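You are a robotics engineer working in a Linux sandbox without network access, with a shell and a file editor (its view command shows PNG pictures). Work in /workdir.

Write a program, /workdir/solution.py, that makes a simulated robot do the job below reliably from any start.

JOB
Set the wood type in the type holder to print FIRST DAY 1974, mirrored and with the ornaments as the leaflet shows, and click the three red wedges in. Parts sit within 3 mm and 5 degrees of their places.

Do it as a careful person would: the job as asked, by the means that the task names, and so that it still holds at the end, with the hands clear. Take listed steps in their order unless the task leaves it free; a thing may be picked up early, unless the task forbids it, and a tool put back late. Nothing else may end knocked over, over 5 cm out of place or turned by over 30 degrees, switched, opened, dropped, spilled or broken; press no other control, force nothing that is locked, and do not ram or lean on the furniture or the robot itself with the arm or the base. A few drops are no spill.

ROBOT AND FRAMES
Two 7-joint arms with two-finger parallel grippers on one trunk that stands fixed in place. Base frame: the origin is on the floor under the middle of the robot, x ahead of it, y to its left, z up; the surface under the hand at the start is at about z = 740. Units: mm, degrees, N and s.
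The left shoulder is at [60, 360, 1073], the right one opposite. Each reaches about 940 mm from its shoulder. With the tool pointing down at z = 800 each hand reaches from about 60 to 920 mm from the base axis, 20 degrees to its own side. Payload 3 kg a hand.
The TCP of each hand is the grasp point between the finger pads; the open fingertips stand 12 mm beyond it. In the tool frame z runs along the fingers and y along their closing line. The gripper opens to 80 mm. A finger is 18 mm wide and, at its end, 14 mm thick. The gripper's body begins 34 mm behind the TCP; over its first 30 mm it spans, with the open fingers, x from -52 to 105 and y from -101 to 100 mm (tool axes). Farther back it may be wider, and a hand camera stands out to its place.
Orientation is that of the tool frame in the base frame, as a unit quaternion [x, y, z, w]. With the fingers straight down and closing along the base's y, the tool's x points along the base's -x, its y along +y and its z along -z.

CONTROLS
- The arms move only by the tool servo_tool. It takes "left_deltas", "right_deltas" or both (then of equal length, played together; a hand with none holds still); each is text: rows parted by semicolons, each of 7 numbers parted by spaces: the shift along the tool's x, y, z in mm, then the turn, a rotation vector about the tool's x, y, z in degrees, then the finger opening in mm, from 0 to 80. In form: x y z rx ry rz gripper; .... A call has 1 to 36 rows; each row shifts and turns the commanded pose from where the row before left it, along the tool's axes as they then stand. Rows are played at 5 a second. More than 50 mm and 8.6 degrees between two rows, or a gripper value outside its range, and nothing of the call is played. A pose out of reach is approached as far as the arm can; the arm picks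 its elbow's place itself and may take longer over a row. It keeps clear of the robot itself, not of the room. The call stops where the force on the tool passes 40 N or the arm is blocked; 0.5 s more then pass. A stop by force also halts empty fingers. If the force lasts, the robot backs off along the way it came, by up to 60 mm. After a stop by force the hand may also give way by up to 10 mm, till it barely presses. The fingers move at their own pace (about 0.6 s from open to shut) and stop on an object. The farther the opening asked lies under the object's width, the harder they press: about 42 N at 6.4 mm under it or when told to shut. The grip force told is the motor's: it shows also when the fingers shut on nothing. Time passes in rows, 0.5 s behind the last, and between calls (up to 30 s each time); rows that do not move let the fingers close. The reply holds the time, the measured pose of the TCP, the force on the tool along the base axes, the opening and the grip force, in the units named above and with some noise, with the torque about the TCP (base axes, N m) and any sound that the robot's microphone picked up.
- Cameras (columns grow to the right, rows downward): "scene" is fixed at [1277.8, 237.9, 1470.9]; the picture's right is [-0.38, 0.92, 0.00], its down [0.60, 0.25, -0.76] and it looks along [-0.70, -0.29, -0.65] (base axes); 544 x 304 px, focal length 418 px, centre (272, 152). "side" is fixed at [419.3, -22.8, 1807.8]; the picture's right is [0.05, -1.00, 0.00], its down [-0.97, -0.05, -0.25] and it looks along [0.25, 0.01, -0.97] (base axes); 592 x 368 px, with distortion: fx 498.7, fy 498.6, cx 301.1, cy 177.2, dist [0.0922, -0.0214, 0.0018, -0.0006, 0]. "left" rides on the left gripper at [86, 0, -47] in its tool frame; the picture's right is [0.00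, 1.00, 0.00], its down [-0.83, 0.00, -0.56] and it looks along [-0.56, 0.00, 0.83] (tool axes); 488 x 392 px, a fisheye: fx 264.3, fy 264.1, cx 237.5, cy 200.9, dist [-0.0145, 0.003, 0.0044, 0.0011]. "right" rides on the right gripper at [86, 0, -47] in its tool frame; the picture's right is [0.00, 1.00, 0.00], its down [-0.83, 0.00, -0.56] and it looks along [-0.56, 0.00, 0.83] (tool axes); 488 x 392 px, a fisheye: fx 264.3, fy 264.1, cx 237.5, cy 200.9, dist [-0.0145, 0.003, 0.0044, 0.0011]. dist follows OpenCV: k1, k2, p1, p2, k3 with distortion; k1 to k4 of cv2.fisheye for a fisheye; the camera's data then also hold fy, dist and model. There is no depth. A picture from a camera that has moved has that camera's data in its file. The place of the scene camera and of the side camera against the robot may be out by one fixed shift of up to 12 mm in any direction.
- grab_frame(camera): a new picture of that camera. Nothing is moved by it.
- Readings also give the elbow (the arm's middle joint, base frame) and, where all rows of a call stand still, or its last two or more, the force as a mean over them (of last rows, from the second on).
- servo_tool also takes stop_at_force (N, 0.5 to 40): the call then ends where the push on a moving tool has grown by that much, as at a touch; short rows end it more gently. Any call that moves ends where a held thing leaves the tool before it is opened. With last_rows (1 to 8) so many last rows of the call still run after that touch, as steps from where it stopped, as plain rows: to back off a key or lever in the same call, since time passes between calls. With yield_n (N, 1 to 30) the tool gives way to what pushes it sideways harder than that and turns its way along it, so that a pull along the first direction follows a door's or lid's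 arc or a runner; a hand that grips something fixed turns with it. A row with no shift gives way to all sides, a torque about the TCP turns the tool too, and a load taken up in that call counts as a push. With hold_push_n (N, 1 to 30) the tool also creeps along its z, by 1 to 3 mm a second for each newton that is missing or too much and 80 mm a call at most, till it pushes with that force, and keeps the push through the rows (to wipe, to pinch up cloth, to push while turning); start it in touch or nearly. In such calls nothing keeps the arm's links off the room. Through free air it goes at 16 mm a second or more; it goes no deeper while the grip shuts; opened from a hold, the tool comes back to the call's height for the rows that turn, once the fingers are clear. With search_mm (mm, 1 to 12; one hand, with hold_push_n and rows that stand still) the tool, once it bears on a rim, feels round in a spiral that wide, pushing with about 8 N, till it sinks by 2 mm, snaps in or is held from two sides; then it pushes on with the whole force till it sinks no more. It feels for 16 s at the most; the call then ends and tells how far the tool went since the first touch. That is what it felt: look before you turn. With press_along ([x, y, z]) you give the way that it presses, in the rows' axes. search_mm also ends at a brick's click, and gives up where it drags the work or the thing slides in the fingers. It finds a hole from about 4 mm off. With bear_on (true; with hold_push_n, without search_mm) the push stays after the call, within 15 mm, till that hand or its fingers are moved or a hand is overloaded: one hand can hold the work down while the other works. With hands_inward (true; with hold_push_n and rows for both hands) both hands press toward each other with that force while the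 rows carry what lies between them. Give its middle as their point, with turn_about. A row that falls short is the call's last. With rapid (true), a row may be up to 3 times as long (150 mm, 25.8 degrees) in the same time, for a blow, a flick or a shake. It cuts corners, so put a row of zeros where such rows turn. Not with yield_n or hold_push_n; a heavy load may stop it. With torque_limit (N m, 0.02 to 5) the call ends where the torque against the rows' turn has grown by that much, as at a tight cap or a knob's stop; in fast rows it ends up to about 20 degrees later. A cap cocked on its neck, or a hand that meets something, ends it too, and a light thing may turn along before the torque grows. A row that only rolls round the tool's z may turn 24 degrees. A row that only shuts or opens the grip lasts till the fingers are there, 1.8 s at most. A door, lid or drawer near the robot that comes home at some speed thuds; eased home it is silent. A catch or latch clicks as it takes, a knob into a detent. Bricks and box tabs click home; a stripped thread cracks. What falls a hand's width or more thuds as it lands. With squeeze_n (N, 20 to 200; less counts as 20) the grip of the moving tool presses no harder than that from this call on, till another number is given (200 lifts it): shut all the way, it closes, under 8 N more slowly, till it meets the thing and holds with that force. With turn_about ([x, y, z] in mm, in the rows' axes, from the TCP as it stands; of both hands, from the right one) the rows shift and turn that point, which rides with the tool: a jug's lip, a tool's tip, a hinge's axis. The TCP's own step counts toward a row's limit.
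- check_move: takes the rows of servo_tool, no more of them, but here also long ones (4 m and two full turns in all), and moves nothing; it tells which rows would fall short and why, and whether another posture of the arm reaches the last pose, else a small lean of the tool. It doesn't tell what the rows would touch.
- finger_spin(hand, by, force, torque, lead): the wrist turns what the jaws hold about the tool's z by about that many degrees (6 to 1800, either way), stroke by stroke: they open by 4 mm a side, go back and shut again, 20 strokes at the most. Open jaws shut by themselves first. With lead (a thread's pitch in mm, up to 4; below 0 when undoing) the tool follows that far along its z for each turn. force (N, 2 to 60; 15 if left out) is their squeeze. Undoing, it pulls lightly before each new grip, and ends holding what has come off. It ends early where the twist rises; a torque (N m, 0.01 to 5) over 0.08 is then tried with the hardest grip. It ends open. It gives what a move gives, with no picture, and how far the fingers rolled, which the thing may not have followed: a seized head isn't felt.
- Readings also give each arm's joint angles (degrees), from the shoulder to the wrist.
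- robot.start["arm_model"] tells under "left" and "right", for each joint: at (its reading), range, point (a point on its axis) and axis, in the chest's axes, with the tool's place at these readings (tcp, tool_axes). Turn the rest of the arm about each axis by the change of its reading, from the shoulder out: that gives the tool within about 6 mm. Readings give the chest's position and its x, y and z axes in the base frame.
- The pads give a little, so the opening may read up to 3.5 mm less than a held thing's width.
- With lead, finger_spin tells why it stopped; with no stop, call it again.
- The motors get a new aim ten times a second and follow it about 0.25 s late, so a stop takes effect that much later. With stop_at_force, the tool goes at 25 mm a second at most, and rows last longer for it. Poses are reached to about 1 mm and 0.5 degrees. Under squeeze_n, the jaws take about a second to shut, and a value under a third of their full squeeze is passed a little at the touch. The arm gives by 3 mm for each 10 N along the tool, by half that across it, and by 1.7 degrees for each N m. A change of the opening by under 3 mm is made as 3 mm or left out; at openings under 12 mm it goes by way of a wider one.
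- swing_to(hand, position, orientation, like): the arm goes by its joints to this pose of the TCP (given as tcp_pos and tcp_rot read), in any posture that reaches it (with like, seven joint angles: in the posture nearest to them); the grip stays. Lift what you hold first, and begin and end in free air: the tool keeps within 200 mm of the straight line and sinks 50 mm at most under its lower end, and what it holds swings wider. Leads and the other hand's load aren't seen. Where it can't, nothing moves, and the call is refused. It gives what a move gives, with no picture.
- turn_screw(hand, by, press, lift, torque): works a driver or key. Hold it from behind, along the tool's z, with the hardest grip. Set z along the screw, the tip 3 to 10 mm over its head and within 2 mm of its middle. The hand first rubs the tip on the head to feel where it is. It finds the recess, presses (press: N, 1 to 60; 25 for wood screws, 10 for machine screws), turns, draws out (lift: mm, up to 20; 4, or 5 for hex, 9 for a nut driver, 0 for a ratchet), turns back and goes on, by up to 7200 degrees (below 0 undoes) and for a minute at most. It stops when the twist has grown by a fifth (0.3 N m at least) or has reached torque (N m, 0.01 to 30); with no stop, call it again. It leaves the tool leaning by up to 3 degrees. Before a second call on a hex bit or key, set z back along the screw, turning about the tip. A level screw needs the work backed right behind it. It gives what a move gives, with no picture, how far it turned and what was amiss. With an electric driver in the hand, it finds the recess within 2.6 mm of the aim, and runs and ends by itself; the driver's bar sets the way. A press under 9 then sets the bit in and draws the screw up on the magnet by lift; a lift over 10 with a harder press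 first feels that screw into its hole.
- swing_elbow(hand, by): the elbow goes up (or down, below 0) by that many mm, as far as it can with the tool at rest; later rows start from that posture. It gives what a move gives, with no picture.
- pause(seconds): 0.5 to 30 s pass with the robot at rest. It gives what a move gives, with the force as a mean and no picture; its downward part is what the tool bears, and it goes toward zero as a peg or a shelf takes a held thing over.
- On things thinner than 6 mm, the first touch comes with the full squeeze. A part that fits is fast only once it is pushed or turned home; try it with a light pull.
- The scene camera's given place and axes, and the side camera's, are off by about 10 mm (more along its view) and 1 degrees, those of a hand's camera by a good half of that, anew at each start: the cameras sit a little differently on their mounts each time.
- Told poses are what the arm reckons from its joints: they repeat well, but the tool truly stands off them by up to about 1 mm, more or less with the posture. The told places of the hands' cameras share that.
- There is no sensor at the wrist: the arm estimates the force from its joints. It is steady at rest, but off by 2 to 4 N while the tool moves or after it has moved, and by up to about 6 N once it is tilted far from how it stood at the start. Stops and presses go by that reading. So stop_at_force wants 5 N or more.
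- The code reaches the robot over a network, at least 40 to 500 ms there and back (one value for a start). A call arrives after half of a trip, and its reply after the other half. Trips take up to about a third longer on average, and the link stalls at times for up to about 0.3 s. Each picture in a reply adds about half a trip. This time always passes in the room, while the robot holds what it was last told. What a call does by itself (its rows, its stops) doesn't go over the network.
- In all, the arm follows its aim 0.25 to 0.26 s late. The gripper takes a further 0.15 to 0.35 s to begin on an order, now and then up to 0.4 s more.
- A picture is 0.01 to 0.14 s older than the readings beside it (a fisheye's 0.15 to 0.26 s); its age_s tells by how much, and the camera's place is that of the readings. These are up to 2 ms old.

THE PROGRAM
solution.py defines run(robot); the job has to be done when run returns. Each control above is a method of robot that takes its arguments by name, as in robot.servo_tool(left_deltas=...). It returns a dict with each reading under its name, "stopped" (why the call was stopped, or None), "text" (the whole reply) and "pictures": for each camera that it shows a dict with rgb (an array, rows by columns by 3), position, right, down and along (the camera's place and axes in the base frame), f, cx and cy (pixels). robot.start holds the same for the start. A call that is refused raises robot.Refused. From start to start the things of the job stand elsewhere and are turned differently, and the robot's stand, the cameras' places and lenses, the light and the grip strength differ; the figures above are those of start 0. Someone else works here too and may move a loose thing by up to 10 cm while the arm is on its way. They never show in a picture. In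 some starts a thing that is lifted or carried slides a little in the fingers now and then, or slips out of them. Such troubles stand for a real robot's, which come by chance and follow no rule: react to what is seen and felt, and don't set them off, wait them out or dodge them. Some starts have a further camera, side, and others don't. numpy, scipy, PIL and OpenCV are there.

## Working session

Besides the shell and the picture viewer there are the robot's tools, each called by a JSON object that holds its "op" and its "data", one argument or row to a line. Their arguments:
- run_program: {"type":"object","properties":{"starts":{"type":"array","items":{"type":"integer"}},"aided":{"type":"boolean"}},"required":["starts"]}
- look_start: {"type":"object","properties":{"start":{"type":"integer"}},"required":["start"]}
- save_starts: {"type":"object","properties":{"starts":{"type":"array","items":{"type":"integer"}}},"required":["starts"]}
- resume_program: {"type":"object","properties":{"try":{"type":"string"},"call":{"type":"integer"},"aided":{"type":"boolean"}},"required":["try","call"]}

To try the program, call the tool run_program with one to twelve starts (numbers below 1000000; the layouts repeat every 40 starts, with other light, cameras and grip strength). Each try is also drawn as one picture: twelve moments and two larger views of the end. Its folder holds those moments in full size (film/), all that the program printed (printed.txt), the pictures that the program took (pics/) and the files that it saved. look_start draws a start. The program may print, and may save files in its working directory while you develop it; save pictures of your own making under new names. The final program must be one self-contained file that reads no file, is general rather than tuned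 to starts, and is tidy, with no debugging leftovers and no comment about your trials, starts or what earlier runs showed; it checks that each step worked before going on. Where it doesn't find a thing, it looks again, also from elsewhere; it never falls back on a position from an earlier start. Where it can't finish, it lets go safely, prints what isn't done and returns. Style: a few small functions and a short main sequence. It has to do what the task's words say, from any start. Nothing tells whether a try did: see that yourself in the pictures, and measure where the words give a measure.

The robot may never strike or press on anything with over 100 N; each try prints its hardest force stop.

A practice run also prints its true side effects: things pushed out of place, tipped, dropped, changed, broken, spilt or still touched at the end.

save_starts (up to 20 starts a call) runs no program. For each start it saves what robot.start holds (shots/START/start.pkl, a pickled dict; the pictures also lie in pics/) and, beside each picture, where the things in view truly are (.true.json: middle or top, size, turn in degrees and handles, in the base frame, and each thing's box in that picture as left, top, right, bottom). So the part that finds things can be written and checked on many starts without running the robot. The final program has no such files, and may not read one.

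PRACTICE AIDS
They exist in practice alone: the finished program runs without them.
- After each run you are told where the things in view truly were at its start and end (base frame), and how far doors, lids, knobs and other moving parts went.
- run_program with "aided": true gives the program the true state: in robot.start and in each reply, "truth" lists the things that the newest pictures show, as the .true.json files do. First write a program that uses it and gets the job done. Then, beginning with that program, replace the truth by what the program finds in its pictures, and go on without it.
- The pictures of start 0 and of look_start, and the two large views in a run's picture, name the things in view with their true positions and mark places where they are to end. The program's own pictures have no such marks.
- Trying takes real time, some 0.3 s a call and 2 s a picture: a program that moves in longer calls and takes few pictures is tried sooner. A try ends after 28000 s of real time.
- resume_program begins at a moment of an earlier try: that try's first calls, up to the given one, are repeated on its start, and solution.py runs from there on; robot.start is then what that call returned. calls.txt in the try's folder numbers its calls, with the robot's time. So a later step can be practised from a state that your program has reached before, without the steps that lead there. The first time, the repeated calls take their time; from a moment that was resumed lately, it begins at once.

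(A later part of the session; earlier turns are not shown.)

```bash
cd /workdir; ls runs/010_start12; cat runs/010_start12/debug.txt | tail -120; wc -l dev/parts/*.py
```

```text
calls.txt
debug.txt
film
film.png
pics
printed.txt
solution.py
views.pkl
  64   move r [636.93 130.62 887.  ] hd -4 err [-0.43  0.28 -0.3 ] w 80.0 F [-0.6  0.2  1.4] t 62.70  
  65 view 21 right
  65 holder search 0.44 655.00 74.00 90
  67   move r [667.21  14.83 887.  ] hd 36 err [-0.01  0.07  1.  ] w 80.0 F [ 3.  -1.8  1.5] t 65.40  
  68 view 22 right
  68 holder search 0.38 655.00 68.00 90
  69   move r [595.53  57.33 887.  ] hd 76 err [ 0.87  0.17 -0.8 ] w 80.0 F [ 0.6 -2.1  2. ] t 67.90  
  70 view 23 right
  71 holder search 0.37 655.00 65.00 90
  72   move r [667.7   43.47 887.  ] hd 121 err [-0.6  -0.07 -0.4 ] w 80.0 F [ 2.3 -0.3  2.1] t 70.60  
  73 view 24 right
  73 holder search 0.43 658.00 65.00 90
  73 mount right [-0.93  1.56 -5.48] [-0.42 -0.08 -0.08] [0.86 1.28 0.39 0.27 1.45]
  76   move r [ 350. -500.  980.] hd -0 err [-0.8  1.6  2.7] w 80.0 F [ 1.6 -2.2 -0.2] t 75.20  
  79   move l [666.9   91.95 887.  ] hd -111 err [-0.5  -0.65  0.4 ] w 80.0 F [-1.2  0.8  1.6] t 79.00  
  80 view 25 left
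  80 holder search 0.64 660.95 71.61 90
  82   move l [700.74 117.07 887.  ] hd -66 err [0.56 0.13 0.  ] w 80.0 F [-1.2 -0.1 -1. ] t 81.80  
  83 view 26 left
  83 holder search 0.60 657.95 68.61 90
  85   move l [611.38  30.12 887.  ] hd -26 err [ 0.12 -0.42  0.  ] w 80.0 F [-0.8  0.   0.8] t 84.50  
  86 view 27 left
  86 holder search 0.48 657.95 71.61 90
  88   move l [620.18 118.76 887.  ] hd 14 err [ 0.02 -0.76 -0.3 ] w 80.0 F [-0.6 -0.2 -0.2] t 86.90  
  89 view 28 left
  89 holder search 0.49 657.95 68.61 90
  90   move l [645.08  47.18 887.  ] hd 59 err [ 0.12  0.62 -0.4 ] w 80.0 F [-1.5 -0.8 -0.1] t 89.60  
  91 view 29 left
  91 holder search 0.47 657.95 68.61 90
  91 mount left [-1.29  0.16  5.78] [-0.31  0.34  0.72] [0.78 1.26 1.03 0.69 0.64]
  93 leaflet [812.89 -17.98  -0.02] -0.75
  93 leaflet [840.21 672.36  -0.32] -0.74
  97 new wedge [ 617.65 -147.04  750.  ] yaw 4.6 up 1.00 misfit 0.05
  97 new wedge [ 840.64 -314.29  750.  ] yaw 60.6 up 1.00 misfit 0.05
  97 new wedge [ 634.75 -269.76  750.  ] yaw 38.0 up 1.00 misfit 0.05
  98 new wedge [679.44 732.61 750.  ] yaw 85.4 up 1.00 misfit 0.28
  99 new waves [ 561.42 -191.96  750.  ] yaw 14.7 up 1.00 misfit 0.14
 101 new star [688.95 372.02 750.  ] yaw 58.6 up 1.00 misfit 0.10
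 102 new D [ 628.25 -186.1   750.  ] yaw -24.3 up 1.00 misfit 0.14
 104 new horn [ 763.75 -340.08  750.  ] yaw -83.5 up 1.00 misfit 0.13
 104 new 7 [ 520.73 -624.58  750.  ] yaw 31.7 up 1.00 misfit 0.26
 106 new F [ 608.88 -104.15  750.  ] yaw -141.0 up 1.00 misfit 0.13
 107 new A [748.89  -5.96 750.  ] yaw 145.1 up 1.00 misfit 0.11
 108 new E [846.74 293.51 750.  ] yaw -119.2 up 1.00 misfit 0.18
 110 new Y [755.72  54.54 750.  ] yaw -122.0 up 1.00 misfit 0.11
 111 new 2 [ 784.59 -174.08  750.  ] yaw -84.6 up 1.00 misfit 0.13
 112 new L [664.37 321.01 750.  ] yaw 87.2 up 1.00 misfit 0.11
 114 new T [496.9   68.42 750.  ] yaw 85.3 up 1.00 misfit 0.12
 115 new star [568.97 199.27 750.  ] yaw 28.0 up 1.00 misfit 0.11
 117 new E [ 664.14 -108.75  750.  ] yaw -87.7 up 1.00 misfit 0.10
 119 new S [ 777.91 -102.42  750.  ] yaw 19.9 up 1.00 misfit 0.16
 121 new 1 [ 722.04 -223.26  750.  ] yaw -73.0 up 1.00 misfit 0.11
 122 new 7 [668.99 238.7  750.  ] yaw 5.2 up 1.00 misfit 0.17
 123 new I [774.6  149.59 750.  ] yaw 0.8 up 1.00 misfit 0.14
 124 new waves [ 991.34 -422.69  750.  ] yaw 13.9 up 1.00 misfit 0.29
 125 new R [488.7  292.94 750.  ] yaw 10.4 up 1.00 misfit 0.17
 127 new waves [925.18 376.11 750.  ] yaw 145.4 up 1.00 misfit 0.26
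 127 new waves [907.75 490.08 750.  ] yaw 88.7 up 1.00 misfit 0.26
 129 new 4 [422.61 215.93 750.  ] yaw 116.7 up 1.00 misfit 0.16
 144 approach F left Grip(heading=180, pitch=0, roll=0.0, height=15.5)
 145   move l [ 608.88 -104.15  810.  ] hd 39 err [ 0.52 -0.05 -0.3 ] w 29.9 F [ 1.4 -0.2  0.5] t 121.90  
 146 view 30 left
 148 close F [ 610.75 -103.2   750.  ] yaw -139.4 up 1.00 misfit 0.17
 150   move l [ 610.75 -103.2   810.  ] hd 41 err [-0.25  0.6  -0.1 ] w 29.9 F [-0.1  0.1  0.2] t 125.30 {'stop_at_force': 10} 
 152   move l [ 610.75 -103.2   767.5 ] hd 41 err [ 0.15 -0.1   0.6 ] w 29.9 F [-0.5  0.8  0.2] t 127.90 {'stop_at_force': 8} 
 154   move l [ 610.9 -103.3  768.1] hd 40 err [ 0.3 -0.2 -0.7] w 19.7 F [0.1 0.6 1.1] t 130.00  
 155   move l [ 611.2 -103.5  810. ] hd 40 err [-0.1  0.2  0.2] w 19.7 F [-1.3 -0.9  0.1] t 131.50  
 156 view 31 left
 156 hold F change [ 1.37 -0.11  1.71] [ 0.    2.32 -0.  ] misfit 0.09
 156 aim 0.44 lift 10.34
 161   move l [520.31 -22.39 810.  ] hd -80 err [-0.31 -1.21 -0.3 ] w 19.7 F [-1.6 -0.7  1.4] t 136.30  
 162 view 32 left
 162 hold F change [-0.37 -0.14 -0.99] [ 0. -6.  0.] misfit 0.07
 165   move l [519.62 -19.29 770.67] hd -80 err [0.28 0.69 0.43] w 19.7 F [-1.5  0.   0.3] t 139.20 {'stop_at_force': 8} 
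 167   move l [519.9  -18.6  766.17] hd -80 err [ 0.1  -0.3   1.33] w 19.7 F [0.1 0.6 3.5] t 141.10 {'stop_at_force': 5} 
 169   move l [520.  -18.9 767.5] hd -80 err [-0.2  0.1 -1.1] w 29.6 F [-1.3 -0.5  0.7] t 142.70  
 170   move l [519.8 -18.8 810. ] hd -80 err [-0.2  0.  -0.6] w 29.6 F [-0.8  0.5  0.6] t 144.40  
 170 approach F left Grip(heading=180, pitch=0, roll=0.0, height=15.5)
 171   move l [520. -20. 810.] hd -80 err [ 0.5 -0.2  0. ] w 29.6 F [-1.1 -0.9  0.2] t 146.10  
 172 view 33 left
 174 close F [520.63 -20.23 750.  ] yaw 101.2 up 1.00 misfit 0.12
 176   move l [520.63 -20.23 767.5 ] hd -79 err [-0.53 -0.27 -0.1 ] w 29.6 F [ 0.6 -0.1  1.6] t 150.80 {'stop_at_force': 8} 
 178   move l [520.1 -20.5 767.4] hd -79 err [0.  0.  0.1] w 19.7 F [ 0.6 -0.1  1.6] t 152.70  
 180   move l [520.1 -20.5 810. ] hd -79 err [-0.4  0.1  0.3] w 19.7 F [-0.6  0.1 -0.6] t 154.20  
 181 view 34 left
 181 hold F change [ 0.33 -0.18  0.28] [-0.   -4.55 -0.  ] misfit 0.09
 181 aim 0.44 lift 9.11
 183   move l [627.09 129.55 810.  ] hd -92 err [ 0.81  0.65 -0.3 ] w 19.7 F [-0.6 -0.5  1.2] t 156.70  
 184 view 35 left
 185 hold F change [0.13 0.01 0.07] [0.   0.72 0.  ] misfit 0.03
 185 holder [658.59  68.   762.57] yaw 88.01 tilt [ 0.11 -0.1 ] share 0.84
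 185 aim 0.44 lift 8.46
 186   move l [626.89 125.93 810.  ] hd -92 err [-0.19 -0.23 -0.4 ] w 19.7 F [-1.3 -0.3  1.3] t 158.30 {'stop_at_force': 10} 
 188   move l [626.89 125.93 791.73] hd -92 err [-0.39 -0.13 -0.03] w 19.7 F [ 0.2 -0.6  0.8] t 160.00 {'stop_at_force': 7} 
 188   move l [626.89 125.93 791.73] hd -92 err [-0.29 -0.13  0.07] w 19.7 F [ 0.2 -0.6  0.9] t 161.10 {'stop_at_force': 10} 
 191   move l [626.89 125.93 786.19] hd -92 err [0.21 0.57 0.41] w 19.7 F [-1.3 -0.6  0.8] t 163.20 {'stop_at_force': 5} 
 192   move l [627.17 128.42 786.6 ] hd -92 err [-0.17 -0.72 -0.1 ] w 19.7 F [-1.2 -2.6 -0.3] t 164.40 {'stop_at_force': 6} 
 193   move l [627.  127.7 786.5] hd -92 err [0.2 0.7 0.1] w 29.6 F [-0.5  0.5  0.1] t 165.90  
 194   move l [627.2 128.4 810. ] hd -92 err [-0.5  0.2  0. ] w 29.6 F [-0.9  0.2 -0.5] t 167.40  
 195 view 36 left
 195 holder [658.64  67.77 762.51] yaw 88.05 tilt [ 0.13 -0.04] share 0.89
 195 seat F [-2.72 -0.25  0.01] yaw -5.54 misfit 0.44
 195 approach I left Grip(heading=0, pitch=0, roll=0.0, height=15.5)
 197   move l [774.6  149.59 810.  ] hd 1 err [-0.2   0.01  0.6 ] w 29.6 F [-1.8 -0.3  0.6] t 171.50  
 199 view 37 left
 200 close I [776.23 149.94 750.  ] yaw -0.6 up 1.00 misfit 0.11
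 202   move l [776.23 149.94 810.  ] hd -1 err [ 0.57  0.26 -0.6 ] w 29.6 F [-1.8 -0.5  0. ] t 174.50 {'stop_at_force': 10} 
 203   move l [776.23 149.94 767.5 ] hd -1 err [ 0.07 -0.84  0.9 ] w 29.6 F [-1.5 -0.9  0.4] t 177.10 {'stop_at_force': 8} 
 203   move l [776.23 149.94 767.5 ] hd -1 err [ 0.07  0.66 -0.3 ] w 29.6 F [-1.5 -0.1  2.3] t 178.20 {'stop_at_force': 10} 
 205   move l [776.3 150.6 767.2] hd -0 err [0.1 0.1 0.2] w 19.7 F [ 0.  -0.5  0.2] t 180.10  
 206   move l [776.4 150.7 810. ] hd -0 err [-0.7 -0.9 -0.4] w 19.7 F [0.1 0.  1.4] t 181.50  
 207 view 38 left
 207 hold I change [-0.63  0.29  1.83] [-0.   -1.59  0.  ] misfit 0.06
 207 aim 0.44 lift 9.75
 211   move l [626.39 113.66 810.  ] hd -92 err [ 0.51  0.14 -0.1 ] w 19.7 F [-0.1 -0.6  2.6] t 185.70  
 212 view 39 left
 212 hold I change [-0.23 -0.05 -1.8 ] [-0.    4.63  0.  ] misfit 0.26
 212 SETBACK the part isn't in the fingers
 216   move l [350. 500. 980.] hd 0 err [ 1.8  2.2 -1.9] w 19.7 F [-0.7 -1.4  1.8] t 189.80  
 217   move r [ 350. -500.  980.] hd -0 err [ 0.3 -0.1  0.6] w 80.0 F [ 0.3 -1.3  1. ] t 191.10  
  188 dev/parts/a_things.py
  199 dev/parts/b_view.py
  159 dev/parts/c_find.py
   69 dev/parts/d_parts.py
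  141 dev/parts/e_hand.py
  191 dev/parts/f_scene.py
  117 dev/parts/g_plan.py
  213 dev/parts/h_job.py
 1277 total
```

```bash
cd /workdir; cat dev/parts/a_things.py dev/parts/b_view.py
```

```text
"""Set FIRST DAY 1974 in wood type, mirrored, in the type holder and click the three wedges in.

Lengths are in mm, angles in degrees, poses are 4 x 4 matrices in the base frame. A part's own frame has its
origin in the middle of its foot, x along the row and z up to its face.
"""
from dataclasses import dataclass, field
from functools import cached_property, lru_cache
from itertools import product

import cv2
import numpy as np
from scipy.ndimage import gaussian_filter1d
from scipy.optimize import least_squares, minimize
from scipy.spatial import KDTree
from scipy.spatial.transform import Rotation
import sys; sys.path.insert(0, '/workdir/dev'); from dbg import LOG  # DEBUG

# ---------------------------------------------------------------- what the things look like

TABLE = 740.0
RIM, FLOOR = TABLE + 22, TABLE + 10
BODY, FACE = 20.0, 22.8
STROKE = 2.8

# Width along the row, depth across it and the strokes of the face, mirrored as they are cut.
KINDS = {
    "F": (13.0, 20.8, "3 -7.4 3 7.2 -3.6 7.2; 3 .2 -2.4 .2"),
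    "I": (10.0, 20.8, "0 -7.4 0 7.4"),
    "R": (14.9, 20.8, "3.8 -7.3 3.8 7.1 -.9 7.1 -2.9 6 -4 3.4 -3.2 .6 -.6 -.4 3.8 -.4; -.3 -1 -4.2 -7.3"),
    "S": (14.4, 20.8, "-3.6 5 -1.5 7 1.6 6.9 3.7 4.8 3.2 1.4 -3.2 -1.4 -3.7 -4.8 -1.6 -6.9 1.5 -7 3.6 -5"),
    "T": (15.6, 20.8, "-5.2 7.3 5.2 7.3; 0 7.3 0 -7.3"),
    "D": (16.0, 20.8, "4.4 -7.3 4.4 7.3 0 7.1 -2.6 5.8 -4.5 2.2 -4.5 -2.2 -2.6 -5.8 0 -7.1 4.4 -7.3"),
    "A": (17.2, 20.8, "-5.5 -7.5 0 7.4 5.5 -7.5; -3.5 -2.9 3.5 -2.9"),
    "Y": (16.4, 20.8, "-4.9 7.3 0 -.2 4.9 7.3; 0 -.2 0 -7.3"),
    "1": (11.6, 20.8, "-1.7 -7.3 -1.7 7.5 2.2 4.5"),
    "9": (14.0, 20.8, "-4.1 3.1 -2.8 6 0 7.3 2.8 6 4 3.1 2.8 .2 0 -1.4 -2.8 .2 -4.1 3.1 -3.6 -2 -1.6 -5.8 1.9 -7.2"),
    "7": (14.2, 20.8, "4.1 7.2 -4.3 7.2 1.4 -7.2"),
    "4": (16.0, 20.8, "-2.2 -7.2 -2.2 7.4 5 -3 -4.7 -3"),
    "star": (16.3, 20.8, "0 6.7 1.5 2.6 5.9 3.4 3 0 5.9 -3.4 1.5 -2.6 0 -6.7 -1.5 -2.6 -5.9 -3.4 -3 0 -5.9 3.4 -1.5 2.6"),
    "horn": (33.0, 20.8, "-12.4 1 -8 -3.1 -4 -5.6 0 -6.9 4 -5.4 8 -2.5 13.2 3.6; -13.3 .6 -10.9 4.8 -10.3 0;"
                         "0 -6.9 -4.3 -4.8 -4 -.5 0 1.5 4 -.5 4.3 -4.8 0 -6.9"),
    "waves": (33.0, 50.5, ""),
    "wedge": (14.0, 20.6, ""),
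    "E": (13.5, 20.8, "-3.5 -7.3 3.3 -7.3 3.3 7.3 -3.5 7.3; 3.3 0 -2.3 0"),
    "L": (12.6, 20.8, "3 7.3 3 -7.3 -3.5 -7.3"),
    "2": (14.7, 20.8, "4 4.4 1.4 7 -1.5 6.9 -3.7 4.5 -3.2 1.7 4.2 -7.2 -4.2 -7.2"),
}
SAME_BOTH_WAYS = {"I", "S", "star", "waves", "wedge"}
WEDGE_HEIGHT, WEDGE_FOOT, WEDGE_TAPER = 20.7, (8.0, 18.8), 8.3

# The holder seen from above: its outline and its pockets as middle x, middle y, length, width.
OUTLINE = (0.0, 0.0, 176.0, 112.0)
POCKETS = [(22.7, 33.5, 83.85, 21.85), (22.7, 0.0, 98.05, 21.85), (22.7, -33.5, 104.0, 21.85), (-61.7, 0.0, 34.1, 51.5)]
# What the leaflet puts into each pocket, from its right end on; a wedge closes each of the three rows.
LINES = [["F", "I", "R", "S", "T"], ["D", "A", "Y", "horn"], ["star", "1", "9", "7", "4", "star"], ["waves"]]

# Leaflets are A3 sheets that lean back. Their dark and their grey pictures, as corners leftward and upward of the
# middle of the foot: first the job's leaflet, then that of the neighbouring kit.
SHEET, LEAN = (420.0, 297.0), 30.0
LEAFLETS = [
    ("186 222 105 210 114 160 194 172; 80 118 -43 100 -30 24 94 44; -58 108 -196 108 -196 20 -58 20",
     "98 207 3 194 13 141 100 141; -14 221 -96 208 -88 159 -6 172; -114 221 -196 208 -188 158 -106 170;"
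     "188 91 106 78 115 28 196 41"),
    ("199 191 176 208 107 180 128 162; 93 66 66 87 -42 49 -11 24; -57 93 -194 93 -194 36 -57 36",
     "96 191 74 208 6 180 25 162; -5 191 -27 208 -95 180 -76 162; -105 191 -127 208 -195 180 -176 162;"
     "199 48 176 64 107 36 128 19"),
]


def numbers(text):
    """Point lists from text: x y x y ..., parted by semicolons."""
    return [np.array(part.split(), float).reshape(-1, 2) for part in text.split(";") if part.strip()]


def grid(*ranges):
    """All combinations of the given x, y and z values, as an array of points."""
    return np.stack(np.meshgrid(*ranges, indexing="ij"), axis=-1).squeeze().astype(float)


def rectangle(x, y, length, width, z=0.0):
    return np.array([[x + i * length / 2, y + j * width / 2, z] for i, j in ((-1, -1), (1, -1), (1, 1), (-1, 1))])


def radius_of(kind):
    return np.linalg.norm([*KINDS[kind][:2], FACE + 3]) / 2


@lru_cache(None)
def solid(kind):
    """Corners of a part's body and its faces as lists of corner numbers, anticlockwise from outside."""
    size = KINDS[kind][:2]
    levels = [(size, 0), (size, BODY)]
    if kind == "wedge":
        levels = [(WEDGE_FOOT, 0), (size, WEDGE_TAPER), (size, WEDGE_HEIGHT)]
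    corners = np.vstack([rectangle(0, 0, *extent, z) for extent, z in levels])
    last = len(corners) - 4
    sides = [[k + i, k + (i + 1) % 4, k + 4 + (i + 1) % 4, k + 4 + i] for k in range(0, last, 4) for i in range(4)]
    return corners, np.array([[last, last + 1, last + 2, last + 3], [3, 2, 1, 0]] + sides)


@lru_cache(None)
def glyph(kind):
    """The raised face as a bitmap of 8 px a mm, and the matrix that takes its pixels to the part's x, y."""
    width, depth, text = KINDS[kind]
    strokes, thickness = numbers(text), STROKE
    if kind == "waves":
        x = np.linspace(-13.5, 13.5, 25)
        strokes, thickness = [np.c_[x, y - 2.1 * np.sin(x * np.pi / 14)] for y in (-20, -10, 0, 10, 20)], 1.8
    bitmap = np.zeros((int(depth * 8), int(width * 8)), np.uint8)
    middle = (np.array(bitmap.shape[::-1]) - 1) / 2
    lines = [np.int32((stroke * 8 + middle) * 16) for stroke in strokes]
    if kind == "star":
        cv2.fillPoly(bitmap, lines, 255, shift=4)
    else:
        cv2.polylines(bitmap, lines, False, 255, round(thickness * 8), shift=4)
    return bitmap, np.array([[1 / 8, 0, -middle[0] / 8], [0, 1 / 8, -middle[1] / 8], [0, 0, 1]])


# ---------------------------------------------------------------- poses


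def pose(position=(0, 0, 0), turn=(0, 0, 0)):
    """A pose from a position and a rotation vector."""
    matrix = np.eye(4)
    matrix[:3, :3] = cv2.Rodrigues(np.radians(np.array(turn, float)))[0]
    matrix[:3, 3] = position
    return matrix


def upright(x, y, z, yaw):
    return pose((x, y, z), (0, 0, yaw))


def shifted(matrix, shift):
    return pose(shift) @ matrix


def inverse(matrix):
    return np.linalg.inv(matrix)


def apply(matrix, points):
    return np.asarray(points, float) @ matrix[:3, :3].T + matrix[:3, 3]


def turn_of(matrix):
    return Rotation.from_matrix(matrix[:3, :3]).as_rotvec(degrees=True)


def yaw_of(matrix):
    return np.degrees(np.arctan2(matrix[1, 0], matrix[0, 0]))


def tilt_of(matrix):
    return np.degrees(np.arccos(np.clip(matrix[2, 2], -1, 1)))


def wrapped(angle, period=360):
    return (angle + period / 2) % period - period / 2


def unit(vector):
    return vector / np.linalg.norm(vector, axis=-1, keepdims=True)


def apart(a, b):
    """Distance between two points, seen from above."""
    return float(np.hypot(a[0] - b[0], a[1] - b[1]))


@dataclass(eq=False)
class Part:
    kind: str
    pose: np.ndarray
    misfit: float = 0.0
    seated: bool = False
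    sure: bool = False
    rivals: dict = field(default_factory=dict)

    @property
    def middle(self):
        return apply(self.pose, (0, 0, BODY / 2))

    @property
    def corners(self):
        return apply(self.pose, rectangle(0, 0, *KINDS[self.kind][:2])[[0, 1, 2, 3] * 2] + np.repeat([[0, 0, 0], [0, 0, FACE]], 4, 0))


# ---------------------------------------------------------------- pictures


class View:
    """A picture of a hand camera, with the camera's true mount taken into account."""

    def __init__(self, picture, camera, tool, opening=80.0):
        self.picture, self.camera, self.tool, self.opening = picture, camera, tool, opening
        left, _, right = np.linalg.svd(np.array([picture[axis] for axis in ("right", "down", "along")], float).T)
        self.told = pose(tool[:3, 3])
        self.told[:3, :3] = left @ right
        if camera.mount is None:
            camera.mount = pose(apply(inverse(self.told), picture["position"]))
        self.focal = np.array([picture["f"], picture.get("fy", picture["f"])])
        self.centre = np.array([picture["cx"], picture["cy"]])
        rgb = np.asarray(picture["rgb"], np.float32)
        if camera.balance is None:
            grey = np.median(rgb[20:200, 100:-100].reshape(-1, 3), axis=0)
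            camera.balance = np.float32(grey.mean() / grey)
        glare = np.clip((rgb.min(axis=2, keepdims=True) - 215) / 30, 0, 1)
        red, green, blue = np.moveaxis(rgb * (camera.balance * (1 - glare) + glare), 2, 0)
        self.grey = (red + green + blue) / 3
        self.wood = np.maximum(np.minimum(red - blue, 3 * (green - blue)), 0)
        self.red = np.maximum(red - green - 1.2 * np.maximum(green - blue, 0), 0)

    @property
    def pose(self):
        return self.told @ self.camera.mount

    @property
    def eye(self):
        return self.pose[:3, 3]

    def bent(self, angle):
        return angle * np.polyval([*self.picture["dist"][::-1], 1], angle ** 2)

    def project(self, points):
        at = self.pose
        local = (np.asarray(points, float) - at[:3, 3]) @ at[:3, :3]
        radius = np.hypot(local[..., :1], local[..., 1:2]) + 1e-9
        return local[..., :2] * self.bent(np.arctan2(radius, local[..., 2:])) / radius * self.focal + self.centre

    def ray(self, pixel):
        flat = (np.asarray(pixel, float) - self.centre) / self.focal
        radius = np.linalg.norm(flat) + 1e-9
        angles = np.linspace(0, 1.4, 200)
        angle = np.interp(radius, self.bent(angles), angles)
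        return self.pose[:3, :3] @ np.r_[flat / radius * np.sin(angle), np.cos(angle)]

    def on_level(self, pixel, z):
        ray = self.ray(pixel)
        return self.eye + ray * (z - self.eye[2]) / min(ray[2], -1e-3)

    @property
    def clear(self):
        """1 where the picture shows the room, 0 outside the lens and on the hand's own fingers."""
        if not hasattr(self, "_clear"):
            self._clear = np.zeros(self.grey.shape, np.float32)
            cv2.circle(self._clear, np.int32(self.centre).tolist(), int(self.focal[0] * 1.0), 1, -1)
            self._clear[[0, -1]] = self._clear[:, [0, -1]] = 0
            for side, (low, high) in product((1, -1), FINGER_OUTLINES):
                corners = np.array(list(product(*zip(low, high)))) + (0, self.opening / 2, 0)
                outline = self.project(apply(self.tool, corners * (1, side, 1)))
                cv2.fillConvexPoly(self._clear, cv2.convexHull(np.int32(outline)), 0)
        return self._clear

    def sample(self, image, points, smooth=cv2.INTER_LINEAR):
        """The image's values where these points (rows by columns by 3) appear."""
        return cv2.remap(image, np.float32(self.project(points)), None, smooth)

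    def shows(self, points):
        return bool(self.sample(self.clear, np.reshape(points, (1, -1, 3))).min() > 0.5)

    def colour_of(self, kind):
        return self.red if kind == "wedge" else self.wood


FINGER_OUTLINES = [((-10, -1, -10), (10, 15, 13)), ((-12, 7, -40), (12, 28, -8)), ((-33, -40, -60), (33, 80, -33))]


class Patch:
    """A small undistorted cut-out of a view round a point, onto which parts can be drawn for comparison."""

    FINE = 3

    def __init__(self, view, point, radius):
        self.view, self.eye = view, view.eye
        along = unit(point - self.eye)
        right = unit(np.cross(view.pose[:3, 1], along))
        axes = np.array([right, np.cross(along, right), along])
        self.scale = min(view.focal[0] / np.linalg.norm(point - self.eye), 48 / radius)
        focal = self.scale * np.linalg.norm(point - self.eye)
        self.size = 2 * int(radius * self.scale + 3)
        steps = (np.arange(self.size) - (self.size - 1) / 2) / focal
        self.points = self.eye + along + steps[None, :, None] * axes[0] + steps[:, None, None] * axes[1]
        middle = (self.size * self.FINE - 1) / 2
        lens = np.array([[focal * self.FINE, 0, middle], [0, focal * self.FINE, middle], [0, 0, 1]])
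        self.matrix = lens @ np.c_[axes, -axes @ self.eye]

    def read(self, image):
        return self.view.sample(image, self.points)

    def canvas(self):
        return np.zeros((self.size * self.FINE,) * 2, np.uint8)

    def outline(self, points):
        image = points @ self.matrix[:, :3].T + self.matrix[:, 3]
        return np.int32(np.clip(image[:, :2] / np.maximum(image[:, 2:], 1), -4000, 4000) * 16)

    def shrunk(self, canvas):
        small = cv2.resize(canvas, (self.size,) * 2, interpolation=cv2.INTER_AREA)
        return cv2.GaussianBlur(np.float32(small) / 255, (5, 5), 0.7)

    def silhouette(self, points):
        return self.shrunk(cv2.fillConvexPoly(self.canvas(), cv2.convexHull(self.outline(points)), 255, shift=4)) > 0.3

    def draw(self, kind, at):
        """How much of each pixel every face of the part covers with its own colour."""
        corners, faces = solid(kind)
        corners = apply(at, corners)
        normals = np.cross(corners[faces[:, 1]] - corners[faces[:, 0]], corners[faces[:, 2]] - corners[faces[:, 1]])
        facing = faces[np.einsum("ij,ij->i", normals, self.eye - corners[faces[:, 0]]) > 0]
        outline, labels = self.outline(corners), self.canvas()
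        for number, face in enumerate(facing):
            cv2.fillConvexPoly(labels, outline[face], number + 1, shift=4)
        if kind != "wedge" and apply(inverse(at), self.eye)[2] > BODY:
            bitmap, to_part = glyph(kind)
            for z in (BODY, (BODY + FACE) / 2, FACE):
                warp = self.matrix @ at @ np.array([[1, 0, 0], [0, 1, 0], [0, 0, z], [0, 0, 1]]) @ to_part
                labels[cv2.warpPerspective(bitmap, warp, labels.shape, flags=cv2.INTER_NEAREST) > 0] = 0
        return np.array([self.shrunk(cv2.compare(labels, n + 1, cv2.CMP_EQ)) for n in range(max(len(facing), 1))])


class Sighting:
    """The pixels of one view that tell about one part: its own and those close round it, but no other part's."""

    def __init__(self, view, part, others=(), margin=4.0):
        self.patch = patch = Patch(view, part.middle, radius_of(part.kind) + margin)
        self.colour = patch.read(view.colour_of(part.kind))
        corners = part.corners
        if part.seated:
            corners[:, 2] = np.maximum(corners[:, 2], RIM + 1)
        own = np.uint8(patch.silhouette(corners))
        depth = cv2.distanceTransform(own, cv2.DIST_L2, 3) - cv2.distanceTransform(1 - own, cv2.DIST_L2, 3)
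        self.used = (depth > -margin * patch.scale - 1) & (patch.read(view.clear) > 0.9)
        self.used &= (own > 0) | ~patch.silhouette(part.corners)
        distance = np.linalg.norm(part.middle - patch.eye)
        for other in others:
            if other is not part and apart(other.middle, part.middle) < 90:
                covered = cv2.dilate(np.uint8(patch.silhouette(other.corners)), np.ones((5, 5))) > 0
                behind = np.linalg.norm(other.middle - patch.eye) > distance
                self.used &= ~(covered & (depth < 2)) if behind else ~covered
        self.seen = float(self.used[depth > 0].mean()) if own.any() else 0.0

    def errors(self, kind, at):
        """What the drawn part leaves unexplained in the picture, with free shading and sharpness."""
        faces = self.patch.draw(kind, at)
        whole, colour = faces.sum(axis=0), self.colour[self.used]
        rows, columns = np.indices(whole.shape) / self.patch.size - 0.5
        blur = cv2.GaussianBlur(whole, (0, 0), 1.2) - whole
        terms = np.vstack([[np.ones_like(whole), whole, blur, whole * rows, whole * columns], faces])[:, self.used]
        gains = np.linalg.solve(terms @ terms.T + np.diag([1e-3, 1e-3, 0.3, 1, 1] + [3.0] * len(faces)), terms @ colour)
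        return (colour - gains @ terms * (gains[1] > 0)) / (2 * colour.std() + 1)


ON_LEVEL = np.array([[1, 0, 0, 0, 0, 0], [0, 1, 0, 0, 0, 0], [0, 0, 0, 0, 0, 4.0]])


def nudged(at, step):
    """A part's pose after a small shift and turn about its middle, both along the base's axes."""
    middle = apply(at, (0, 0, BODY / 2))
    return pose(middle + step[:3], step[3:]) @ pose(-middle) @ at


def fit_part(views, part, others=(), freedoms=ON_LEVEL, rounds=6):
    """The part moved along the given freedoms to where its drawing matches the views best."""
    at, misfit = part.pose, 9.0
    for number in range(rounds):
        if number % 3 == 0:
            guess = Part(part.kind, at, seated=part.seated)
            sightings = [Sighting(view, guess, [other for other in others if other is not part]) for view in views]
            sightings = [sighting for sighting in sightings if sighting.seen > 0.3]
            if not sightings:
                return Part(part.kind, at, 9.0, part.seated)
            probe = (1.0 if number == 0 else 0.5) / min(sighting.patch.scale for sighting in sightings)

        def errors(amounts):
            return np.concatenate([s.errors(part.kind, nudged(at, amounts @ freedoms)) for s in sightings])

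        now = errors(np.zeros(len(freedoms)))
        slopes = np.array([errors(step) - errors(-step) for step in np.eye(len(freedoms)) * probe]) / (2 * probe)
        weighted = slopes / np.hypot(1, now / 0.25)
        step = -np.linalg.solve(weighted @ slopes.T + 0.3 * np.eye(len(freedoms)), weighted @ now)
        trials = {k: float(np.sqrt(np.mean(errors(np.clip(k * step, -3, 3)) ** 2))) for k in (0.5, 1, 2)}
        best = min(trials, key=trials.get)
        at, misfit = nudged(at, np.clip(best * step, -3, 3) @ freedoms), trials[best]
    return Part(part.kind, at, misfit, part.seated)
```

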